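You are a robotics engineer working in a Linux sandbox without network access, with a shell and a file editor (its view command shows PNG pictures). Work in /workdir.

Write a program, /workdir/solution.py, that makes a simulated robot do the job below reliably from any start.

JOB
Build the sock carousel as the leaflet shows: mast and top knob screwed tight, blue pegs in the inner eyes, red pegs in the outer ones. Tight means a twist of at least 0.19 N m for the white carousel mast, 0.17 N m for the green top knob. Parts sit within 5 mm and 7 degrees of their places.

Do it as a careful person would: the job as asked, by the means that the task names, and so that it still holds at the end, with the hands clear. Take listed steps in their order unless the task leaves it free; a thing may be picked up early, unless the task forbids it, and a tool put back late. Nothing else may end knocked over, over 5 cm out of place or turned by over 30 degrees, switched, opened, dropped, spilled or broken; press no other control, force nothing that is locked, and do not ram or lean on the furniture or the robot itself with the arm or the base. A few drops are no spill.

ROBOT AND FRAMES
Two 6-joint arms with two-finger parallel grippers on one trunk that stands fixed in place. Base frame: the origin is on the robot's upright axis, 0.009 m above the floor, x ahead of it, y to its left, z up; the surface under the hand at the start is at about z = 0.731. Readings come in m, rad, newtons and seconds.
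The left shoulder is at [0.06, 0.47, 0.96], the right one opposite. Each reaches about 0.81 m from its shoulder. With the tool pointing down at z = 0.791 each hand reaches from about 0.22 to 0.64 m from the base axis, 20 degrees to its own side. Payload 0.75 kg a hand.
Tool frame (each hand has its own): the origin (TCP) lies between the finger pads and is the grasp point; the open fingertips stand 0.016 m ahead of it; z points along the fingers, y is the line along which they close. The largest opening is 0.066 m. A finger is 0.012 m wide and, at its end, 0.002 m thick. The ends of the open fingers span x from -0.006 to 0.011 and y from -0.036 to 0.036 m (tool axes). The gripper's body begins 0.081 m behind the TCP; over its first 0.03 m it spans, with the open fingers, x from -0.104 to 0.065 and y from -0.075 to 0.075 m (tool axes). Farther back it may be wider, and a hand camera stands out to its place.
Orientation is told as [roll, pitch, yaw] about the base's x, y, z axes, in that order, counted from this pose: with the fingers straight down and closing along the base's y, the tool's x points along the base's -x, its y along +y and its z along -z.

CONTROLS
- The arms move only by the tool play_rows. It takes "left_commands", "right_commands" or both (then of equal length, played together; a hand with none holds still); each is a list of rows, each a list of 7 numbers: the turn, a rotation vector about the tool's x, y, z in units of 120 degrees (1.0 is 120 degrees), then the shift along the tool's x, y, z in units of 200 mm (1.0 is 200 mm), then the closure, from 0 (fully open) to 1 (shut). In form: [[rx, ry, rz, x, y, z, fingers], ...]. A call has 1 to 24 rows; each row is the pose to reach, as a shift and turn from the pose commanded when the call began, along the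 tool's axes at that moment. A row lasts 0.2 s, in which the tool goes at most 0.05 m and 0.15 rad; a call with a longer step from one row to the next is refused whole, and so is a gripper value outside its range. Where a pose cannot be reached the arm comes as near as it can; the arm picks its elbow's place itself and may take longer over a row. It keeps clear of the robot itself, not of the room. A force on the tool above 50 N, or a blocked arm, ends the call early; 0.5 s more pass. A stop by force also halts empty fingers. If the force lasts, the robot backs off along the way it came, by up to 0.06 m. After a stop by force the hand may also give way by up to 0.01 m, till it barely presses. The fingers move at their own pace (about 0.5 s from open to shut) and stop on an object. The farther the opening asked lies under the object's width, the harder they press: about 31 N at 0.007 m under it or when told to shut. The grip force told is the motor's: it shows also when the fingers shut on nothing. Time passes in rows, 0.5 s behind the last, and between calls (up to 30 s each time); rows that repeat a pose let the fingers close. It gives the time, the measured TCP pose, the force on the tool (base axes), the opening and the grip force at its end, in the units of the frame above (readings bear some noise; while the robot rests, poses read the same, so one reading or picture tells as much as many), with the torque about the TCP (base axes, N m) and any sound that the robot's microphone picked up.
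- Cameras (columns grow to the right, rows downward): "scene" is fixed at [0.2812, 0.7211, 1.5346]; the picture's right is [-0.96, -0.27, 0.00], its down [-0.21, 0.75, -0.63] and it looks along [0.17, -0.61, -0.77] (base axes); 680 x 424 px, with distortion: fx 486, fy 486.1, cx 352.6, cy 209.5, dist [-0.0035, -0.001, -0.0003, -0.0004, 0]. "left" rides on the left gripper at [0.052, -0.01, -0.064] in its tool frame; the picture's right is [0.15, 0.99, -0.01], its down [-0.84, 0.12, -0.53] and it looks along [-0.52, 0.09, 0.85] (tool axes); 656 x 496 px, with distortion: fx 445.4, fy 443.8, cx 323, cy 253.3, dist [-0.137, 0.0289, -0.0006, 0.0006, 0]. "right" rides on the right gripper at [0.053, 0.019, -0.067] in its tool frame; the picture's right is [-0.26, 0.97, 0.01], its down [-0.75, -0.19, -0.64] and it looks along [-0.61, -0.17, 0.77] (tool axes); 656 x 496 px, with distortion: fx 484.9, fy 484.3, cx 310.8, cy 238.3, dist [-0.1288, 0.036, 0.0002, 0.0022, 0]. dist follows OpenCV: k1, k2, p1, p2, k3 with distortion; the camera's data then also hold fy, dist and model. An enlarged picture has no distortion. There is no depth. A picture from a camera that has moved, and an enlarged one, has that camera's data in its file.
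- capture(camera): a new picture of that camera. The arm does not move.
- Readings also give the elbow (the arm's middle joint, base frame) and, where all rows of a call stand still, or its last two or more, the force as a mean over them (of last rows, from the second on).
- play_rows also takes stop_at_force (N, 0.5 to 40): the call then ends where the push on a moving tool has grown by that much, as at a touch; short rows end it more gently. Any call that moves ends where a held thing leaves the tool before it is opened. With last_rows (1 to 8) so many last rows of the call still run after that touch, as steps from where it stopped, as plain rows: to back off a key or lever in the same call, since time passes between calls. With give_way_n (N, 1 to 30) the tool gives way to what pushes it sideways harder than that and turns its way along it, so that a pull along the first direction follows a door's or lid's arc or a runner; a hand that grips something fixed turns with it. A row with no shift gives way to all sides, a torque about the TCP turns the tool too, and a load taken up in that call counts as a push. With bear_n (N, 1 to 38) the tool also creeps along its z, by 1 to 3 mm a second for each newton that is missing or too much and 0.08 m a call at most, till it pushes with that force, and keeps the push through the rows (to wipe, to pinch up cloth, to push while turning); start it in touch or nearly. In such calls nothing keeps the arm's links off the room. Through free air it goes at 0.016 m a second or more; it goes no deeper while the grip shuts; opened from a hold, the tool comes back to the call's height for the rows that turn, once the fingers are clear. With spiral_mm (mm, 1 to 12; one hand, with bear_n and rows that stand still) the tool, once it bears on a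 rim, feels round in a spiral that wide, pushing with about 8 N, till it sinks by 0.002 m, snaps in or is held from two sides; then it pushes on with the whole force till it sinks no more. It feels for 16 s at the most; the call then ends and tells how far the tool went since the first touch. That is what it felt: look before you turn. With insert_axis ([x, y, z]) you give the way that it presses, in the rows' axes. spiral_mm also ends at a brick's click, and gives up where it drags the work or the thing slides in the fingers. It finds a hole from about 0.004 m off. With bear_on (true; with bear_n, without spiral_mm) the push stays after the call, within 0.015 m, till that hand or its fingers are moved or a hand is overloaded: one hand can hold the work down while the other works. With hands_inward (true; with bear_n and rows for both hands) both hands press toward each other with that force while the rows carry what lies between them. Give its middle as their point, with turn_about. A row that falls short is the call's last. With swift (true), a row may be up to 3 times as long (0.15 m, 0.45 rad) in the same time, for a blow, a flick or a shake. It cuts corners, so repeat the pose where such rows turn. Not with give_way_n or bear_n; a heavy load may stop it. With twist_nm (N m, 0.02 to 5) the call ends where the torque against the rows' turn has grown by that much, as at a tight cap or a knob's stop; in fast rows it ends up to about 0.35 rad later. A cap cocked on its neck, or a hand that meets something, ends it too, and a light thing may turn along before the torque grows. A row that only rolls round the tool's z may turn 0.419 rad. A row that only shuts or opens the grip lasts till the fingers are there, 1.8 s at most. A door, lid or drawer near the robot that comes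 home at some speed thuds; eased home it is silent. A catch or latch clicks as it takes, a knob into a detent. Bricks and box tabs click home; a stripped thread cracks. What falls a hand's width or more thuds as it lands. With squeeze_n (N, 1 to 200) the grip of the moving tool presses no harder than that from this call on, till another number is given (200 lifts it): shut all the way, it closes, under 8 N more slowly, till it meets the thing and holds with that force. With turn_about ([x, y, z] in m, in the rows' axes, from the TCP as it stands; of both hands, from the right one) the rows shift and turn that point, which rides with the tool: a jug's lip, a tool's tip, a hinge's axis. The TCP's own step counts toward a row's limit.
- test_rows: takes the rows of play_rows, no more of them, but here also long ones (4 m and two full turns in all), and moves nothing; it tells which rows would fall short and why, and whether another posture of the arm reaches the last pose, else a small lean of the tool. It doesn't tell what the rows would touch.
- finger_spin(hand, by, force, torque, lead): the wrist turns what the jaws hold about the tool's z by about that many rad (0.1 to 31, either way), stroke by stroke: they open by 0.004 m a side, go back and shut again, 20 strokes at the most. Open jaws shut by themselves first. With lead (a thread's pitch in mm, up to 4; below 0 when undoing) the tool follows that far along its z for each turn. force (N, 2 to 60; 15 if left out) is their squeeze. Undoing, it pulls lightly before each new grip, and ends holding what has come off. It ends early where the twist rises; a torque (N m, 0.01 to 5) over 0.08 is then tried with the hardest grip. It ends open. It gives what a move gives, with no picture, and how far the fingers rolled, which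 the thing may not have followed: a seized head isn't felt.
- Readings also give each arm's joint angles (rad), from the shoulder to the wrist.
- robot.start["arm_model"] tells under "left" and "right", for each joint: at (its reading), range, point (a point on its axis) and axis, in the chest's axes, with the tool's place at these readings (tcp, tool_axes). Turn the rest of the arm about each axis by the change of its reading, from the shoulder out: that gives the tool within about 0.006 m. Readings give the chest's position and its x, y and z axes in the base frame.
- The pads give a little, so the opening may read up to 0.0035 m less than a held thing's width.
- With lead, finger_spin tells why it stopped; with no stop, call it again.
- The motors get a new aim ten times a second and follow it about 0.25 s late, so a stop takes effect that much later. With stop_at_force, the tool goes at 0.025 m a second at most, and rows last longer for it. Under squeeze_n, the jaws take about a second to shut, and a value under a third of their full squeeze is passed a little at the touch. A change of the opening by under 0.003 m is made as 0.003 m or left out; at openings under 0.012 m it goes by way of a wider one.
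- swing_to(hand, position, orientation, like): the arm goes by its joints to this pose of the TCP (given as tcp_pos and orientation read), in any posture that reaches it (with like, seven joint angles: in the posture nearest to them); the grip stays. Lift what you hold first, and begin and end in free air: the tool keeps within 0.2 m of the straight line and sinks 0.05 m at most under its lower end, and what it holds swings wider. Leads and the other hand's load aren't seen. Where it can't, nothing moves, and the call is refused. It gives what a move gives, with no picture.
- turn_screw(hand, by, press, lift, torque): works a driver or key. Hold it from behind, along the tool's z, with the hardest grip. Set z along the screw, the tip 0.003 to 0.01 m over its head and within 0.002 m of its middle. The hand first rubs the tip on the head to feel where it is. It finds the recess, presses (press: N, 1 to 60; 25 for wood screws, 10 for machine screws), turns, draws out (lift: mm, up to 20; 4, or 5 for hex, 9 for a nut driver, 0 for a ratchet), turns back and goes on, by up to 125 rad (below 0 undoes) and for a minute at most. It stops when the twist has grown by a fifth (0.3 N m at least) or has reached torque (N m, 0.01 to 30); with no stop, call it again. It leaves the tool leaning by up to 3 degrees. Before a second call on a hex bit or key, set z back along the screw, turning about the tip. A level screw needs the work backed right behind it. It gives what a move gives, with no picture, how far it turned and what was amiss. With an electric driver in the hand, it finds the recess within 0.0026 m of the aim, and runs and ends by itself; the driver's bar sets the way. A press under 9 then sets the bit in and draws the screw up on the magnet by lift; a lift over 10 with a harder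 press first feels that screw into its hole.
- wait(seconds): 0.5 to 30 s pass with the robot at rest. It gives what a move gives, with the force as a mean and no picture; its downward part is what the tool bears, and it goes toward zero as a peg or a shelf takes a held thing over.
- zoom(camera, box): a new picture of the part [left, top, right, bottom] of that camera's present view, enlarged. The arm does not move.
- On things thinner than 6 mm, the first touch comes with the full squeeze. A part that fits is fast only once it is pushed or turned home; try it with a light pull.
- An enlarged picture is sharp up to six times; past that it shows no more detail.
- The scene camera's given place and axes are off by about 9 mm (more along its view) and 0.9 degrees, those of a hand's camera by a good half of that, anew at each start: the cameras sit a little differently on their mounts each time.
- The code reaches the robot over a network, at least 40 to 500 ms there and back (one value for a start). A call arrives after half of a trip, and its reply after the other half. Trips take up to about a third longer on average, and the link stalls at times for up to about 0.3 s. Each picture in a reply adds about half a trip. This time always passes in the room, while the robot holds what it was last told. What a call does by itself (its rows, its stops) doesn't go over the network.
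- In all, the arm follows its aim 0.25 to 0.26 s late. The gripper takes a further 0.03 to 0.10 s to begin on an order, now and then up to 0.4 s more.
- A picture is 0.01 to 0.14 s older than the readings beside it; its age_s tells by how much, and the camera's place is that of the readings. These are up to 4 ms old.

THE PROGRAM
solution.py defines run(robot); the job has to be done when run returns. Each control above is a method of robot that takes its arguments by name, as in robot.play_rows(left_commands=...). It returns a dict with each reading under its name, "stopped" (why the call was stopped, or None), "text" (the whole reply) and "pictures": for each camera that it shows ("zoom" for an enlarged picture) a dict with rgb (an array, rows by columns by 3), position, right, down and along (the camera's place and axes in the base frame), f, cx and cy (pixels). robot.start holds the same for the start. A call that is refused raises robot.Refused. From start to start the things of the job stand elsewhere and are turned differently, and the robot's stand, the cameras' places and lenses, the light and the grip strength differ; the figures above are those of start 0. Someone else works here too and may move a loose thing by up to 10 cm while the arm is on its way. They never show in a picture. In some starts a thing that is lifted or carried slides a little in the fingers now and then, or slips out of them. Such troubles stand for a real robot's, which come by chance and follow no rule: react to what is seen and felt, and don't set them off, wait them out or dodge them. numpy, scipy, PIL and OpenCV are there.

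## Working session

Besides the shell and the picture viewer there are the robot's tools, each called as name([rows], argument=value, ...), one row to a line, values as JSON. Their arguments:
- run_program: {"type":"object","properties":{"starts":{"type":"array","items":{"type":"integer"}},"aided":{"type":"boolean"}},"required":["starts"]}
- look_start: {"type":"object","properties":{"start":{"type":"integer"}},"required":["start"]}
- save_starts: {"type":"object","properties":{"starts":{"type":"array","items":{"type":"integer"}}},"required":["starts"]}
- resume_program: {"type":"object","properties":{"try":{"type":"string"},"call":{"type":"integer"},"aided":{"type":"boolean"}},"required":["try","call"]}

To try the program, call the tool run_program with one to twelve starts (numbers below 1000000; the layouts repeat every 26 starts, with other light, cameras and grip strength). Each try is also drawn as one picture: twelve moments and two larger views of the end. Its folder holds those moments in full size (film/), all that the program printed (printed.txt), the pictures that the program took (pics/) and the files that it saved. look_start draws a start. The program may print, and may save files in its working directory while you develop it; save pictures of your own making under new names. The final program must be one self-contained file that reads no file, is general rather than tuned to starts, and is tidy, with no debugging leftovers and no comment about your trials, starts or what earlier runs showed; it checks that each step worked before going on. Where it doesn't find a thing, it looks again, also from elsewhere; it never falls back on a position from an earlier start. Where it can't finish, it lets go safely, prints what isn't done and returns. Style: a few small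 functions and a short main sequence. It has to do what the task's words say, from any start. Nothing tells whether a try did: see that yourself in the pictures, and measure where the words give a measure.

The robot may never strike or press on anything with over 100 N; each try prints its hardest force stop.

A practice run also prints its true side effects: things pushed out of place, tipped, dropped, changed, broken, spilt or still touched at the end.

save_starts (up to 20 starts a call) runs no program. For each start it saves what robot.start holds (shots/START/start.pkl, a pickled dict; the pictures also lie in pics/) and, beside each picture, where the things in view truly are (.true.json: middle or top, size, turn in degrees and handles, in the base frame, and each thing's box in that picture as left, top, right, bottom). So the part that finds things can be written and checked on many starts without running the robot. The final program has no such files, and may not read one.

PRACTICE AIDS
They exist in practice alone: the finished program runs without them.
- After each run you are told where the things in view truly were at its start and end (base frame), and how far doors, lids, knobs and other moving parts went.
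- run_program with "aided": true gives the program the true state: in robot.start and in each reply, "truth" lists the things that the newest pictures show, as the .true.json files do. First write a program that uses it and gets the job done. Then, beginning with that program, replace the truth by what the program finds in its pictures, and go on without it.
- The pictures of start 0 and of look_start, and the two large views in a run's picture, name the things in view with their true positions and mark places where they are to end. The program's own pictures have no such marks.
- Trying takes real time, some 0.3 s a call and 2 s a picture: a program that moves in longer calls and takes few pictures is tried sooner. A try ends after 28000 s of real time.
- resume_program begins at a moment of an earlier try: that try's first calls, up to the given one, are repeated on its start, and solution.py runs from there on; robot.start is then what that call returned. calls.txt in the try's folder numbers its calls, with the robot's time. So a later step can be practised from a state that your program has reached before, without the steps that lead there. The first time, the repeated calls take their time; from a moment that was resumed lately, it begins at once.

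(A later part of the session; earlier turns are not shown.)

```bash
cd /workdir && cat src/50_*.py src/55_*.py src/60_*.py
```

```text
# ---------------------------------------------------------------- one hand

OPEN = 66 * MM
SAG = np.array([0, 2.2, 1.55, 0, 0, 0]) / 1000
FRICTION = np.array([2.4, 5.5, 3.4, 1.5, 2.3, 3.5]) / 1000


def eased(count):
    return 0.5 - 0.5 * np.cos(np.pi * np.arange(1, count + 1) / count)


class Hand:
    """An arm with its gripper and camera. Poses and joint angles are the true ones unless called otherwise."""

    def __init__(self, robot, side, last_reply):
        self.robot, self.side, self.reply = robot, side, last_reply
        data = robot.start["pictures"][side]
        axes = Rotation.from_matrix(np.c_[data["right"], data["down"], data["along"]]).as_matrix()
        self.mount = self.told_mount = inv(self.told_pose()) @ frame(axes, data["position"])
        self.offsets, self.trim, self.colour_cast = np.zeros(6), np.zeros(6), np.array([0, -0.05])
        self.aim, self.goal, self.opening = self.told_pose(), self.joints, OPEN
        self.load, self.hold, self.taken = None, None, None

    def read(self, name):
        return np.array(self.reply[f"{self.side}_{name}"])

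    def told_pose(self):
        return frame(Rotation.from_euler("xyz", self.read("orientation")).as_matrix() @ DOWN, self.read("tcp_pos"))

    def motor_joints(self):
        return inverse(self.side, self.told_pose())

    @property
    def joints(self):
        return self.motor_joints() + self.offsets

    @property
    def tool(self):
        return forward(self.side, self.joints)

    @property
    def gap(self):
        return float(self.read("finger_gap"))

    def holds(self):
        return bool(self.load) and self.gap > self.taken.width - 7 * MM

    def command(self, q, step):
        """The pose to ask for so that the soft joints, moving by that step, come to these angles."""
        fore = 4.54 * np.sin(q[1] + q[2])
        load = np.array([0, 7.84 * np.sin(q[1]) + 1.41 * np.cos(q[1]) + fore, fore, 0, 0, 0])
        way = np.clip(step / (0.05 * abs(step[:5]).max() + 1e-6), -1, 1)
        return forward(self.side, q - self.offsets + self.trim - SAG * load + way * (FRICTION + 0.0008 * abs(load)))

    def play(self, aims, **options):
        """Plays rows to these commanded poses; returns whether it got to the end."""
        rows = []
        for begin, end in zip([self.aim, *aims], aims):
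            step = inv(begin) @ end
            rolls = norm(step[:3, 3]) + norm(step[:2, 2]) < 1e-7
            count = 1 + int(max(norm(step[:3, 3]) / 0.048, norm(rotvec(step)) / (0.41 if rolls else 0.147)))
            rows.extend(blend(begin, end, np.arange(1, count + 1) / count))
        for first in range(0, len(rows), 24):
            steps = inv(self.aim) @ rows[first:first + 24]
            numbers = np.c_[rotvec(steps) / (120 * DEG), steps[:, :3, 3] / 0.2, [1 - self.opening / OPEN] * len(steps)]
            self.reply.update(self.robot.play_rows(**{self.side + "_commands": numbers.tolist()}, **options))
            self.aim = self.aim @ steps[-1]
            if self.reply["stopped"]:
                self.aim, self.goal = self.told_pose(), self.joints
                return False
        return True

    def anchor(self):
        """Rows only give steps: this makes the commanded pose known again."""
        axes = self.aim[:3, :3] @ DOWN
        orientation = np.array([np.arctan2(axes[2, 1], axes[2, 2]), -np.arcsin(np.clip(axes[2, 0], -1, 1)), heading(axes[:, 0])])
        self.reply.update(self.robot.swing_to(hand=self.side, position=self.aim[:3, 3].tolist(), orientation=orientation.tolist()))

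    def follow(self, path, **options):
        aims = [self.command(q, step) for q, step in zip(path, np.diff([self.goal, *path], axis=0))]
        self.goal = path[-1]
        return self.play(aims, **options)

    def travel(self, path):
        """Moves along a path of the joints at an even speed."""
        poses = forward(self.side, path)
        steps = inv(poses[:-1]) @ poses[1:]
        rows = np.cumsum([0, *np.maximum(norm(steps[:, :3, 3], axis=1) / 0.03, norm(rotvec(steps), axis=1) / 0.095)])
        times = rows[-1] * eased(3 + int(rows[-1]))
        return self.follow(np.column_stack([np.interp(times, rows, angles) for angles in path.T]))

    def slide(self, pose, pace=12 * MM):
        """Moves straight, by about that much a row."""
        begin = forward(self.side, self.goal)
        step = inv(begin) @ pose
        count = 2 + int((norm(step[:3, 3]) + 0.2 * norm(rotvec(step))) / pace)
        path = inverse(self.side, blend(begin, pose, eased(count)))
        if joint_room(path[-1]) < -0.12 or abs(np.diff([self.goal, *path], axis=0)).max() > 1:
            raise Failed("a pose is out of reach")
        return self.follow(path)

    def settle(self, pose, tolerance, point):
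        """Each move ends a little off at random: repeats it until that point of the tool is near enough."""
        for patience in np.arange(8) * 0.25 * MM:
            if norm((apply(self.tool, point) - apply(pose, point)) * [1, 1, 0.6]) < tolerance + patience:
                return True
            self.goal = self.joints
            self.follow([inverse(self.side, pose)])
        return False

    def press(self, force):
        """Bears down with about that force from where the tool stands; with 0 the arm rests without strain."""
        self.goal = self.joints
        elbow, *_, tool = chain(self.side, self.goal)[1:]
        levers = norm(tool[:2, 3] - [SHOULDER[self.side][:2], elbow[:2, 3]], axis=1)
        self.trim = np.r_[0, force * levers * [0.0046, 0.0054], 0, 0, 0]
        self.follow([self.goal] * 2)

    def grip(self, opening, **options):
        self.opening = np.clip(opening, 0, OPEN)
        self.play([self.aim], **options)

    def capture(self):
        if self.load:
            self.load.pose = self.tool @ self.hold
        return Picture(self, self.robot.capture(camera=self.side)["pictures"][self.side])


# ---------------------------------------------------------------- the bench, and moving about over it

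class Bench:
    """The hands, and what is known of the table and the things on it."""

    def __init__(self, robot):
        last_reply = dict(robot.start)
        self.hands = [Hand(robot, side, last_reply) for side in SHOULDER]
        self.errors = (Failed, robot.Refused)
        self.height, self.table = 0.75, np.ones(GRID)
        self.fixtures, self.loose, self.built, self.tight = [Body(TRUNK, "black", np.eye(4))], [], [], set()
        self.setbacks = 0

    @property
    def foot(self):
        return self.built[0]

    def bodies(self, *but):
        loads = [hand.load for hand in self.hands if hand.load]
        return [body for body in self.fixtures + self.loose + self.built + loads if body not in but]

    def in_view(self, *but):
        return self.bodies(*but) + [body for hand in self.hands if hand.load for body in fingers(hand.tool, hand.gap)]

    def other(self, hand):
        return self.hands[hand is self.hands[0]]

    def nearest_hand(self, point):
        return min(self.hands, key=lambda hand: norm(point - SHOULDER[hand.side]))

    def within_table(self, points):
        return look_up(self.table, cells_of(points[..., :2] - CORNER))


def of_kind(bodies, step):
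    return [body for body in bodies if (body.shape, body.colour) == (step.shape, step.colour)]


def hand_balls(hand, q, gap, with_load):
    """Centres and radii of balls that cover the fingers, the gripper, its cameras, the forearm and the load."""
    balls = [(0, y, -92, 27) for y in (-54, -27, 0, 27, 54)] + [(55, hand.mount[1, 3] / MM, -75, 23)]
    balls += [(-80, 0, -130, 42), (-40, 0, -112, 28), (0, 0, -130, 40), (0, 0, -170, 40)]
    for sign, z in itertools.product((1, -1), (15.2, 11, 5, -3, -14, -28, -45, -62)):
        sections = finger(sign, gap / MM).sections / MM
        length, radius, x, y = (np.interp(z, sections[:, 0], column) for column in sections.T[2:])
        balls += [(x + k * (length - radius), y, z, radius) for k in (-1, 0, 1)]
    if hand.load and with_load:
        outside = hand.load.at(hand.hold).to_world(hand.load.shape.edges[:, 0]) / MM
        balls += [(*point, 3) for point in outside[::len(outside) // 30]]
    balls, frames = np.array(balls) * MM, chain(hand.side, q)
    forearm = apply(frames[2], np.outer(np.arange(6), -0.05 * Z))
    return np.concatenate([apply(frames[5], balls[:, :3]), forearm], -2), np.r_[balls[:, 3], [0.04] * 6]


def room_at(bench, hand, points, ignored=(), planning=False):
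    """How far the points are from everything but this hand and its load. Plans leave out an idle other hand."""
    room = np.minimum(points[..., 2] - bench.height + MM, 0.07)
    for body in bench.bodies(hand.load, *ignored):
        local = body.to_local(points.reshape(-1, 3)).reshape(points.shape)
        near = np.maximum(body.shape.low - local, local - body.shape.high).max(-1) < room
        room[near] = np.minimum(room[near], body.shape.distance(local[near]) * body.scale)
    other = bench.other(hand)
    if other.load or not planning:
        centres, radii = hand_balls(other, other.joints, other.gap, with_load=False)
        room = np.minimum(room, (cdist(points.reshape(-1, 3), centres) - radii).min(1).reshape(room.shape))
    return room


def clearance(bench, hand, q, gap, ignored=(), planning=False):
    centres, radii = hand_balls(hand, q, gap, with_load=not planning)
    return room_at(bench, hand, centres, ignored, planning) - radii


def effort(bench, hand, poses, gap, ignored=()):
    """How awkward each series of tool poses is; infinite where it is out of reach or in collision."""
    q = inverse(hand.side, poses)
    able = (joint_room(q).min(-1) > 0.03) & (abs(np.diff(q, axis=-2)).max((-1, -2), initial=0) < 0.9)
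    q, costs = q[able], np.full(able.shape, np.inf)
    if able.any():
        room = clearance(bench, hand, q, gap, ignored, planning=True).min(-2)
        strain = 1.5 * ramp(q[..., 2], 1.1, 0.45) ** 2 + ramp(q[..., 4], 0.7, 0.2) + abs(q) @ [0, 0, 0, 0.15, 0, 0.05]
        crowding = 0.1 * np.sum(ramp(room, 8 * MM, 0) ** 2, -1) + ramp(joint_room(q).min(-1), 0.15, 0)
        costs[able] = np.where(room.min(-1) > -0.5 * MM, strain.mean(-1) + crowding, np.inf)
    return costs + random.uniform(0, 0.3 * min(bench.setbacks, 3), costs.shape)


def route(bench, hand, goal):
    """A path of the joints that keeps clear of things, and keeps a load over the table."""
    shares = np.linspace(0, 1, 36)
    straight = hand.goal + np.outer(shares, goal - hand.goal)
    detours, trials = np.sin(np.pi * np.outer(shares, [1, 2, 3])) / [1, 2, 3], np.zeros((1, 3, 6))
    for spread in np.geomspace(0.3, 0.08, 8):
        paths = straight + detours @ trials
        room, tool = clearance(bench, hand, paths, max(hand.gap, hand.opening)).min(-1), forward(hand.side, paths)[..., :3, 3]
        wanted = np.minimum(*[room[0, k] + 0.25 * norm(tool - tool[0, k], axis=-1) for k in (0, -1)]).clip(None, 25 * MM)
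        lack = np.maximum(wanted - room, 0) / (10 * MM) + 50 * np.maximum(min(0, joint_room(straight).min()) - joint_room(paths), 0)
        faults = np.sum(lack ** 2 + (0.1 * ramp(bench.within_table(tool), 0.04, 0) if hand.load else 0), 1)
        best = np.argmin(faults + norm(trials, axis=(1, 2)))
        if faults[best] < 0.7:
            break
        trials = trials[best] + np.r_[0 * trials[:1], random.normal(0, spread, (40, 3, 6)) * [0.6, 1, 1, 0.5, 1, 0.2]]
    if room[best].min() < min(0, room[0, 0], room[0, -1]) - 3 * MM:
        raise Failed("there is no clear way for the arm")
    return paths[best]


def go(bench, hand, goal):
    if abs(goal - hand.goal).max() > 1e-3:
        if not hand.travel(route(bench, hand, goal)):
            raise Failed(f"the {hand.side} arm was stopped: {hand.reply['stopped']}")
        hand.anchor()


def park(bench, hand):
    go(bench, hand, PARKED * MIRROR[hand.side])


def go_to(bench, hand, pose):
    if not bench.other(hand).load:
        park(bench, bench.other(hand))
    go(bench, hand, inverse(hand.side, pose))


# ---------------------------------------------------------------- taking stock

def survey(bench):
    """Pictures of the whole table by both hands; after a setback they are taken from other places."""
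    pictures = []
    for hand in bench.hands:
        park(bench, bench.other(hand))
        if not hand.load:
            hand.opening = OPEN
        for q in SURVEY * MIRROR[hand.side] + random.normal(0, 0.04 * min(bench.setbacks, 2), SURVEY.shape):
            if joint_room(q) > 0 and clearance(bench, hand, q, OPEN).min() > 20 * MM:
                go(bench, hand, q)
                pictures.append(hand.capture())
    return pictures


def look_around(bench, hand, point, count, slant=35 * DEG):
    """Close pictures of a point from so many sides, at about that angle from above."""
    yaw, tilt, roll = np.array(combinations(range(0, 360, 20), range(5, 90, 20), range(0, 360, 45))) * DEG
    ahead = apply(hand.mount, np.array([0, -0.04, 0.22]))
    poses = shift(point) @ turn(Z, yaw) @ turn(Y, tilt) @ frame(DOWN) @ turn(Z, roll) @ shift(-ahead)
    sights, chosen = unit(apply(poses, hand.mount[:3, 3]) - point), []
    costs = effort(bench, hand, shift(np.r_[np.eye(3), -np.eye(3)] * 15 * MM) @ poses[:, None], OPEN)
    costs += 5 * ramp(abs(angle_between(sights, Z) - slant), 10 * DEG, 45 * DEG)
    on_the_way = point + np.linspace(0.03 * sights, 0.2 * sights, 18)
    costs += 5 * ramp(room_at(bench, hand, on_the_way, planning=True).min(0), 8 * MM, 0)
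    while len(chosen) < count and costs.min() < np.inf:
        chosen.append(costs.argmin())
        costs += 5 * ramp(angle_between(sights, sights[chosen[-1]]), 1.3 * slant, 0)
    hand.opening, pictures = OPEN, []
    while chosen:
        chosen.sort(key=lambda k: norm(inverse(hand.side, poses[k]) - hand.goal))
        go_to(bench, hand, poses[chosen.pop(0)])
        pictures.append(hand.capture())
    return pictures


def shows_well(bench, picture, body, point):
    return picture.shows(point, border=25) and outline(body, picture, bench.bodies() + picture.covers)[1].sum() > 30


def find_foot(bench, pictures, scale, scale_slack):
    model = Body(FOOT, "green", np.eye(4), scale)
    for poses in itertools.islice(guesses(model, pictures, np.arange(0.72, 0.81, VOXEL), bench.table > 0, bench.fixtures), 3):
        foot, slack = model.at(poses[0]), (0, 0, 0, 0.02, 0.02, 0.02, scale_slack)
        fit([foot], pictures, reach=10 * MM, slack=slack)
        if fit([foot], pictures, slack=slack).share > 0.4:
            return foot
    raise Failed("the foot is not to be found")


def get_bearings(bench):
    """Calibrates the arms and finds the table, the leaflet, the trays, the foot and the parts."""
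    pictures = survey(bench)
    leaflet = find_leaflet(calibrate(bench.hands, pictures))
    for hand, sheet in itertools.product(bench.hands, leaflet):
        white_balance(hand, pictures, sheet)
    bench.fixtures[1:] = leaflet
    foot = find_foot(bench, pictures, 1.0, 0.1)
    bench.built, bench.height = [foot], foot.point()[2]
    view = plan_view(pictures, bench.height + 4 * MM)
    bench.table = find_table(view, foot)
    find_parts(bench, pictures)
    peg_side = np.sign(sum(part.core[1] - foot.core[1] for part in bench.loose if part.shape is PEG))
    for shape, side in ((PEG_TRAY, peg_side), (ARM_TRAY, -peg_side)):
        region = (bench.table > 9 * MM) & (side * (CELLS[..., 1] - foot.core[1]) > 0.08)
        bench.fixtures.append(find_tray(view, region, shape, foot))


def search_heights(bench):
    return np.arange(bench.height, max(bench.height + 0.15, *(part.core[2] + 0.06 for part in bench.built)), VOXEL)


def find_parts(bench, pictures):
    bench.loose = []
    for step in STEPS:
        count = COUNT[step.shape] - len(of_kind(bench.bodies(), step))
        if count:
            model = Body(step.shape, step.colour, np.eye(4), bench.foot.scale)
            bench.loose += find(model, count, pictures, search_heights(bench), bench.table > 0, bench.bodies())


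def take_stock(bench):
    """Finds the carousel, how it is turned, and the loose parts anew."""
    pictures = survey(bench)
    displace(bench.built, shift(find_foot(bench, pictures, bench.foot.scale, 0).point() - bench.foot.point()))
    spins, scores = about(bench.foot.point(), turn(Z, np.arange(0, 360, 3) * DEG)), 0
    for part, p in itertools.product(bench.built, pictures):
        points = apply(spins, part.to_world(part.shape.inside))
        scores += np.sum(p.likeness(part.colour, sample(p.rgb, p.project(points))) * p.shows(points), 1)
    displace(bench.built, spins[scores.argmax()])
    fit(bench.built, pictures, reach=8 * MM, slack=CAROUSEL_SLACK)
    find_parts(bench, pictures)


def inspect(bench, part):
    """Makes sure from close by how a part lies."""
    pictures = look_around(bench, bench.nearest_hand(part.core), part.core, 5)
    near = (bench.table > 0) & (norm(CELLS - part.core[:2], axis=2) < 0.09 + part.core[2] - bench.height)
    found = find(part, 1, pictures, search_heights(bench), near, bench.bodies(part))
    if not found:
        raise Failed("a part is not where it seemed to be")
    part.pose, part.share = found[0].pose, 1.0


CAROUSEL_SLACK, PART_SLACK = (0, 0, 0.1, 0.01, 0.01, 0.002, 0), (0.07, 0.07, 0.1, 0.005, 0.005, 0.002, 0)


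def locate(bench, part, pictures, pivot=None):
    """Measures a loose or held part anew."""
    part.share = best_fit([part], pictures, bench.in_view(), PART_SLACK, part.core if pivot is None else pivot)
    if part.share < 0.45:
        raise Failed("a part is not where it was")


def locate_carousel(bench, part, pictures):
    """Measures the carousel anew; returns that part of it as it sits within its play."""
    best_fit(bench.built, pictures, bench.in_view(), CAROUSEL_SLACK, bench.foot.point())
    seen = part.at(part.pose)
    if fit([seen], pictures, bench.in_view(part), 2 * MM, (0.003, 0.01, 0.03, 0.002, 0.002, 0.001, 0)).share < 0.45:
        raise Failed("the carousel is not where it was")
    return seen
```

```bash
cd /workdir && cat src/65_*.py src/90_*.py
```

```text
# ---------------------------------------------------------------- planning how a part gets to its seat

Seat = namedtuple("Seat", "base pose")
Move = namedtuple("Move", "cost hand body pose width")
NO_MOVE = Move(np.inf, None, None, None, None)
LIFT, STAND_OFF, HOVER, PLAY = 90 * MM, 60 * MM, 25 * MM, 12 * MM


def cheapest(moves):
    return min(moves, key=lambda move: move.cost, default=NO_MOVE)


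def spun_like(pose, model, keyed):
    """The pose; unless it is keyed, turned about its axis to come nearest to the model."""
    apart = pose[:3, :3].T @ model[:3, :3]
    return pose if keyed else pose @ turn(Z, np.arctan2(apart[1, 0] - apart[0, 1], apart[0, 0] + apart[1, 1]))


def sits_in(part, pose, rise=0.0):
    """Whether the part has that pose, or stands over it by no more than the rise."""
    apart = inv(pose) @ part.place(SYMMETRY[part.shape])
    apart = apart[norm(rotvec(apart), axis=1).argmin()]
    miss = apply(apart, part.shape.core) - part.shape.core
    askew = norm(rotvec(apart)) if part.shape is ARM else angle_between(apart[:3, 2], Z)
    return norm(miss[:2]) < 4 * MM and -5 * MM < miss[2] < 3.5 * MM + rise and askew < 7 * DEG


def resting_pose(seat, step, part):
    """The pose nearest to its present one in which the part rests in the seat."""
    poses = seat.base.place(seat.pose @ shift(step.thread * Z) @ SYMMETRY[part.shape])
    return spun_like(poses[np.argmax(poses[:, :3, 2] @ part.axis)], part.pose, keyed=part.shape is ARM)


def entry(seat, step, part):
    """The seat's mouth or, once the part has sunk past it, the point under it at the part's height."""
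    mouth = seat.base.place(seat.pose @ shift((step.thread + step.depth) * Z))[:3, 3]
    return np.r_[mouth[:2], min(mouth[2], part.core[2])]


def free_seats(bench, step):
    return [Seat(base, pose) for base in bench.built if base.shape is step.base for pose in step.seats
            if not any(sits_in(part, base.place(pose), step.thread) for part in of_kind(bench.built, step))]


def grip_poses(part, grip):
    return part.place(SYMMETRY[part.shape] @ grip.pose) @ shift(-PAD)


def plan_take(bench, hand, part, grip):
    poses, width = grip_poses(part, grip), grip.width * part.scale
    way = [poses @ shift(-STAND_OFF * k * Z) for k in (1, 0.4, 0)] + [shift(LIFT * k * Z) @ poses for k in (0.4, 1)]
    costs = effort(bench, hand, np.stack(way, -3), min(width + PLAY, OPEN)) + 3 * abs(poses[:, 2, 1]) + grip.cost
    return Move(costs.min(), hand, part, poses[costs.argmin()], width)


def seated_poses(bench, step, seat):
    """The poses that a part may have when it is let go. The hub is to face the hand that puts in the arms."""
    if step.shape is not HUB:
        return seat.base.place(seat.pose @ shift(step.thread * Z) @ SYMMETRY[step.shape])
    arms = [part.core for part in bench.loose if part.shape is ARM] or [seat.base.core]
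    facing = heading(seat.base.point() - SHOULDER[bench.nearest_hand(np.mean(arms, 0)).side]) - seat.base.yaw
    return seat.base.place(seat.pose @ turn(Z, facing + sum(combinations(range(0, 360, 90), (-20, 0, 20))) * DEG))


def plan_put(bench, hand, step, seat, hold, width):
    poses = seated_poses(bench, step, seat) @ inv(hold)
    way = [shift(height * Z) @ poses for height in (step.depth + HOVER + 10 * MM, step.depth / 2, 0)]
    costs = effort(bench, hand, np.stack(way + [poses @ shift(-STAND_OFF * 0.7 * Z)], -3), min(width + PLAY * 0.7, OPEN))
    costs += 1.5 * ramp(bench.within_table(seat.base.place(seat.pose)[:3, 3]), 0.03, 0)
    return Move(costs.min(), hand, seat, poses[costs.argmin()], width)


def plan_transfer(bench, step):
    """The best way to take one of the step's parts such that it can also be put on."""
    best = NO_MOVE
    for grip, hand in itertools.product(sorted(GRIPS[step.shape], key=lambda grip: grip.cost), bench.hands):
        take = cheapest(plan_take(bench, hand, part, grip) for part in of_kind(bench.loose, step) if grip.cost < best.cost)
        if take.cost < best.cost:
            hold = inv(take.pose) @ take.body.pose
            put = cheapest(plan_put(bench, hand, step, seat, hold, take.width) for seat in free_seats(bench, step))
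            best = cheapest([best, take._replace(cost=take.cost + put.cost)])
    return best


def plan_with_spin(bench, step):
    """The angle by which to turn the carousel first, if that helps much, and the way to take the part."""
    plans = {0: plan_transfer(bench, step)}
    if plans[0].cost > 3.5 and any(part.shape is ARM for part in bench.built):
        for angle in np.array([-135, -90, -45, 45, 90, 135, 180]) * DEG:
            spin = about(bench.foot.point(), turn(Z, angle))
            toll = 0.8 + 0.1 * abs(angle) + 0.1 * plan_spin(bench, angle).cost
            displace(bench.built, spin)
            take = plan_transfer(bench, step)
            displace(bench.built, inv(spin))
            plans[angle] = take._replace(cost=take.cost + toll)
    return min(plans.items(), key=lambda plan: plan[1].cost)


def arc(bench, angle, count):
    return about(bench.foot.point(), turn(Z, angle * np.r_[0, eased(count)]))


def plan_spin(bench, angle):
    """The best way to straddle one of the carousel's arms and lead it round."""
    moves, arms = [], [part for part in bench.built if part.shape is ARM]
    for hand, arm in itertools.product(bench.hands, arms):
        poses = np.vstack([grip_poses(arm, grip) for way in QUARTERS[::2] for grip in grips(26, 25, 12, (-15, 0, 15), way)])
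        costs = effort(bench, hand, np.stack([poses @ shift(-STAND_OFF * Z), poses], 1), 12 * MM + PLAY)
        costs += effort(bench, hand, arc(bench, angle, 9) @ (poses @ shift(-40 * MM * Z))[:, None], OPEN, bench.built)
        moves.append(Move(costs.min(), hand, arm, poses[costs.argmin()], 12 * MM * arm.scale))
    return cheapest(moves)


def best_stand(bench):
    """Where the foot can be slid to so that one hand stands upright over it and the other reaches it too."""
    foot, points = bench.foot, np.dstack([CELLS, np.full(GRID, bench.height)])
    taken = bench.table < 0
    for body in bench.bodies(*bench.built):
        taken |= np.minimum(body.distance(points), body.distance(points + 8 * MM * Z)) < 0
    room = VOXEL * ndimage.distance_transform_edt(~taken) - FOOT.high[0] * foot.scale
    on_the_way = look_up(room, cells_of(np.linspace(foot.point()[:2], CELLS, 12) - CORNER))
    near, far = np.sort([norm(CELLS - shoulder[:2], axis=2) for shoulder in SHOULDER.values()], 0)
    costs = (np.maximum(near - 0.49, 0) / 0.04) ** 2 + (np.maximum(far - 0.57, 0) / 0.07) ** 2 + norm(points - foot.point(), axis=2)
    costs += 2 * ramp(room, 25 * MM, 5 * MM) ** 2 + 100 * (on_the_way.min(0) < np.minimum(on_the_way[0] - VOXEL, 8 * MM))
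    return points[np.unravel_index(costs.argmin(), GRID)], look_up(costs, cells_of(foot.point()[:2] - CORNER)) - costs.min()


def plan_drag(bench, way):
    moves = []
    for hand, grip in itertools.product(bench.hands, GRIPS[FOOT]):
        poses, width = grip_poses(bench.foot, grip), grip.width * bench.foot.scale
        costs = effort(bench, hand, np.stack([poses @ shift(-STAND_OFF * Z), poses], 1), width + PLAY) + grip.cost
        costs += effort(bench, hand, shift(np.outer([0, 0.5, 1], way)) @ poses[:, None], width + PLAY, bench.built)
        moves.append(Move(costs.min(), hand, bench.foot, poses[costs.argmin()], width))
    return cheapest(moves)


# ---------------------------------------------------------------- the job

def is_done(bench, step):
    return len(of_kind(bench.built, step)) == COUNT[step.shape] and (not step.thread or step.name in bench.tight)


def fetch(bench, step):
    """Picks up a part for this step; returns the hand that holds it."""
    if step.shape is MAST:
        bring_foot_in_reach(bench)
    for part in of_kind(bench.loose, step):
        if part.share < (0.45 if part.upright else 1):
            inspect(bench, part)
    angle, move = plan_with_spin(bench, step)
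    if move.cost == np.inf:
        raise Failed("no such part lies where it can be taken")
    if angle:
        spin_carousel(bench, angle)
    pick_up(bench, move)
    return move.hand


def advance(bench, step):
    """Does the next piece of the step."""
    if not free_seats(bench, step):
        screw_tight(bench, step)
    elif not note_seated(bench, step):
        put_on(bench, next((hand for hand in bench.hands if hand.load), None) or fetch(bench, step), step)


def free_hands(bench, keep_load):
    for hand in bench.hands:
        if hand.holds():
            if not keep_load:
                put_back(bench, hand)
        elif hand.load or clearance(bench, hand, hand.joints, hand.gap).min() < 15 * MM:
            let_go(hand)


def persist(bench, action, *arguments):
    """Does it; after a setback it frees the hands, looks at everything again and tries anew."""
    for bench.setbacks in range(6):
        try:
            if bench.setbacks and bench.built:
                free_hands(bench, keep_load=bench.setbacks % 2 == 1)
                take_stock(bench)
            return action(bench, *arguments)
        except bench.errors as error:
            reason = error
            print(f"Setback: {reason}")
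    raise Failed(reason)


def raise_hands(bench):
    for hand in bench.hands:
        hand.travel(np.linspace(hand.goal, hand.goal - [0, 0.25, 0, 0, 0, 0], 9))


def run(robot):
    bench = Bench(robot)
    try:
        raise_hands(bench)
        persist(bench, get_bearings)
        for step in STEPS:
            while not is_done(bench, step):
                persist(bench, advance, step)
    except bench.errors as error:
        print(f"Giving up: {error}. Not done: {', '.join(step.name for step in STEPS if not is_done(bench, step))}.")
        with contextlib.suppress(*bench.errors):
            free_hands(bench, keep_load=False)
    for hand in bench.hands:
        with contextlib.suppress(*bench.errors):
            park(bench, hand)
```

```bash
cd /workdir && cat src/70_*.py
```

```text
# ---------------------------------------------------------------- handling the parts

def approach(bench, move):
    """Brings the open fingers round the body, which is measured anew on the way."""
    hand, body, planned = move.hand, move.body, move.body.pose
    hand.opening = min(move.width + PLAY, OPEN)
    go_to(bench, hand, move.pose @ shift(-STAND_OFF * Z))
    for back in (25 * MM, 0):
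        (locate_carousel if body in bench.built else locate)(bench, body, [hand.capture()])
        goal = spun_like(body.pose, planned, keyed=body.shape in (HUB, ARM)) @ inv(planned) @ move.pose
        if not back:
            hand.settle(goal @ shift(-24 * MM * Z), 0.6 * MM + 0.1 * (hand.opening - move.width), PAD)
        hand.slide(goal @ shift(-back * Z))
    if not hand.settle(goal, 1.2 * MM, PAD):
        raise Failed("something is in the fingers' way")


def shut_on(hand, width, squeeze=200):
    hand.grip(0, squeeze_n=squeeze)
    if not -6 * MM < hand.gap - width < 3 * MM:
        raise Failed("the fingers did not close on the part")


def let_go(hand):
    """Opens the fingers a little and draws them back."""
    hand.press(0)
    hand.grip(hand.gap + PLAY)
    hand.load = None
    hand.slide(hand.tool @ shift(-STAND_OFF * 0.7 * Z))


def check_load(bench, hand):
    """Measures how the part lies in the fingers; returns the picture."""
    if not hand.holds():
        raise Failed("the part slipped out of the fingers")
    picture = hand.capture()
    locate(bench, hand.load, [picture], apply(hand.tool, PAD))
    hand.hold = inv(hand.tool) @ hand.load.pose
    return picture


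def watch_load(bench, hand, point):
    """Pictures by the other hand, shifted so that both hands agree on where the part is gripped."""
    pictures = look_around(bench, bench.other(hand), point, 2, 55 * DEG)
    check_load(bench, hand)
    locate(bench, hand.load, pictures, apply(hand.tool, PAD))
    mismatch = shift(apply(hand.tool, PAD) - apply(hand.load.pose @ inv(hand.hold), PAD))
    for picture in pictures:
        picture.camera = mismatch @ picture.camera
        displace(picture.covers, mismatch)
    displace([hand.load], mismatch)
    hand.hold = inv(hand.tool) @ hand.load.pose
    return pictures


def measure_seat(bench, move, step):
    """Measures the held part and the seat in the same pictures; returns the seat as seen."""
    hand, seat = move.hand, move.body
    pictures = [check_load(bench, hand)]
    point = entry(seat, step, hand.load)
    if not shows_well(bench, pictures[0], seat.base, point):
        pictures = watch_load(bench, hand, point)
    return seat._replace(base=locate_carousel(bench, seat.base, pictures))


def has_entered(bench, move, step):
    seat, part = measure_seat(bench, move, step), move.hand.load
    left = (part.pose - resting_pose(seat, step, part))[2, 3]
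    return norm(part.to_local(entry(seat, step, part))[:2]) < 3.5 * MM and left < max(3.5 * MM, 0.45 * step.depth)


def pick_up(bench, move):
    hand = move.hand
    approach(bench, move)
    hold = inv(hand.tool) @ move.body.pose
    shut_on(hand, move.width)
    bench.loose.remove(move.body)
    hand.load, hand.hold, hand.taken = move.body, hold, move._replace(pose=hand.tool)
    hand.slide(shift(LIFT * Z) @ hand.tool)
    check_load(bench, hand)


def lower(hand, goal):
    """Goes down to the goal in short steps for as long as nothing stops it; returns the height left."""
    left = hand.tool[2, 3] - goal[2, 3]
    while left > 0.8 * MM:
        hand.slide(shift(max(left - 11 * MM, -1.5 * MM) * Z) @ goal, 6 * MM)
        before, left = left, hand.tool[2, 3] - goal[2, 3]
        if before - left < 0.8 * MM:
            break
    return left


def line_up(bench, move, step, nudge):
    """Holds the part just over its seat; returns the tool's pose with the part in it."""
    hand, part = move.hand, move.hand.load
    for _ in range(5):
        goal = shift(nudge) @ resting_pose(measure_seat(bench, move, step), step, part) @ inv(hand.hold)
        above, tip = shift((step.depth * part.scale + 4 * MM) * Z) @ goal, hand.hold[:3, 3]
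        miss = apply(above, tip) - apply(hand.tool, tip)
        if norm(miss) < 3 * MM and norm(rotvec(inv(above) @ hand.tool)) < 3 * DEG:
            hand.settle(above, 0.7 * MM, tip)
            return goal
        if norm(miss[:2]) > 6 * MM:
            hand.slide(shift(max(-miss[2], 0) * Z) @ above)
        hand.slide(above)
        hand.settle(above, 1.2 * MM, tip)
    raise Failed("the part would not line up with its seat")


def put_on(bench, hand, step):
    move = cheapest(plan_put(bench, hand, step, seat, hand.hold, hand.taken.width) for seat in free_seats(bench, step))
    if move.cost == np.inf:
        raise Failed("no seat is within reach")
    part, depth = hand.load, step.depth * hand.load.scale
    go_to(bench, hand, shift((depth + HOVER) * Z) @ move.pose)
    for nudge in np.array([0 * X, 0 * X, X, -X, Y, -Y]) * 1.8 * MM:
        goal = line_up(bench, move, step, apply(turn(Z, heading(move.pose[:3, 1]) + np.pi / 2), nudge))
        lower(hand, goal)
        if has_entered(bench, move, step):
            break
        hand.slide(shift((depth + 8 * MM) * Z) @ goal)
    else:
        raise Failed("the part would not go in")
    part.pose = resting_pose(move.body, step, part)
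    bench.loose.append(part)
    let_go(hand)
    pictures = [hand.capture()]
    if not all(shows_well(bench, pictures[0], body, part.core) for body in (part, move.body.base)):
        pictures = look_around(bench, hand, part.core, 2, 55 * DEG)
    locate_carousel(bench, move.body.base, pictures)
    locate(bench, part, pictures)
    if not note_seated(bench, step):
        raise Failed("the part did not stay in its seat")


def note_seated(bench, step):
    """Counts a part that sits in one of the step's seats as built in; returns whether there is one."""
    for part, seat in itertools.product(of_kind(bench.loose, step), free_seats(bench, step)):
        if sits_in(part, seat.base.place(seat.pose), step.thread):
            part.pose = resting_pose(seat, step, part)
            bench.loose.remove(part)
            bench.built.append(part)
            return True
    return False


def put_back(bench, hand):
    part = hand.load
    go_to(bench, hand, shift(LIFT * Z) @ hand.taken.pose)
    hand.settle(shift(LIFT * Z) @ hand.taken.pose, MM, PAD)
    lower(hand, hand.taken.pose)
    part.pose = hand.tool @ hand.hold
    bench.loose.append(part)
    let_go(hand)


def spin_carousel(bench, angle):
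    move = plan_spin(bench, angle)
    hand = move.hand
    approach(bench, move)
    hand.grip(move.width + 3 * MM)
    spins = arc(bench, angle, 4 + int(abs(angle) / 0.07))
    arrived = hand.follow(inverse(hand.side, spins @ hand.tool))
    displace(bench.built, spins[-1])
    let_go(hand)
    locate_carousel(bench, move.body, [hand.capture()])
    if not arrived:
        raise Failed("the carousel would not turn")


def bring_foot_in_reach(bench):
    stand, gain = best_stand(bench)
    if gain < 0.6:
        return
    move = plan_drag(bench, (stand - bench.foot.point()) * [1, 1, 0])
    if move.cost == np.inf:
        return
    hand = move.hand
    approach(bench, move)
    shut_on(hand, move.width)
    begin, way = hand.tool, (stand - bench.foot.point()) * [1, 1, 0]
    for goal in inverse(hand.side, shift(np.outer(np.r_[eased(3 + int(norm(way) / 0.015)), 1, 1], way)) @ begin):
        hand.follow(np.linspace(hand.goal, goal, 4)[1:])
        most = np.array([0.2, 0.03, 0.03, 0.08, 0.1, 0.05])
        hand.trim = np.clip(hand.trim + 0.6 * (goal - hand.joints), -most, most)
    displace(bench.built, shift((hand.tool - begin)[:3, 3] * [1, 1, 0]))
    let_go(hand)
    locate_carousel(bench, bench.foot, [hand.capture()])


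# ---------------------------------------------------------------- screwing

SCREW_GRIPS = {MAST: (133, 34 * MM), KNOB: (12, 29 * MM)}
PITCH, STROKE, TIGHT = 1.25 * MM, 5.4, 0.4
ROLL = np.eye(6)[5]


def screw_pose(hand, part, roll):
    centre = part.point(z=SCREW_GRIPS[part.shape][0]) + PAD * Z
    return shift(centre) @ turn(Z, heading(centre - SHOULDER[hand.side])) @ frame(DOWN) @ turn(Z, roll)


def regrip(bench, hand, part, roll, squeeze):
    """Rolls the open hand back, centres it on the part and grips again."""
    width = SCREW_GRIPS[part.shape][1] * part.scale
    hand.press(0)
    hand.grip(width + PLAY)
    hand.follow([hand.goal + ROLL * share * (roll - hand.goal[5]) for share in np.linspace(0, 1, 4)])
    hand.anchor()
    hand.settle(screw_pose(hand, locate_carousel(bench, part, [hand.capture()]), roll), 0.8 * MM, PAD * Z)
    hand.press(0)
    shut_on(hand, width, squeeze)


def run_down(hand):
    """One light stroke; returns whether the part still ran freely."""
    hand.press(9)
    return hand.follow(hand.goal + np.outer(np.linspace(0, STROKE, 41)[1:], ROLL), twist_nm=0.12)


def pull_tight(hand):
    """Bears down, so that the foot does not turn along, and twists in small steps; returns whether it got tight."""
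    hand.press(20)
    for q in hand.goal + np.outer(np.arange(1, 25) * 0.035, ROLL):
        hand.follow([q] * 3)
        if hand.read("ft_torque")[2] > TIGHT:
            return True
    return False


def screw_tight(bench, step):
    bring_foot_in_reach(bench)
    part, hand = of_kind(bench.built, step)[0], bench.nearest_hand(bench.foot.point())
    home = next(base for base in bench.built if base.shape is step.base)
    approach(bench, Move(0, hand, part, screw_pose(hand, part, -STROKE / 2), SCREW_GRIPS[part.shape][1] * part.scale))
    for _ in range(12):
        regrip(bench, hand, part, -STROKE / 2, 16)
        ran_freely = run_down(hand)
        left = (part.pose - home.place(step.seats[0]))[2, 3]
        displace([part], shift(-min(left, PITCH * (hand.joints[5] + STROKE / 2) / (2 * np.pi)) * Z))
        if not ran_freely:
            break
    regrip(bench, hand, part, -0.5, 200)
    is_tight = pull_tight(hand)
    let_go(hand)
    hand.slide(shift(30 * MM * Z) @ hand.tool)
    if not is_tight or not sits_in(locate_carousel(bench, part, [hand.capture()]), home.place(step.seats[0])):
        raise Failed("the part did not screw down tight")
    part.pose = home.place(step.seats[0])
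    bench.tight.add(step.name)
```

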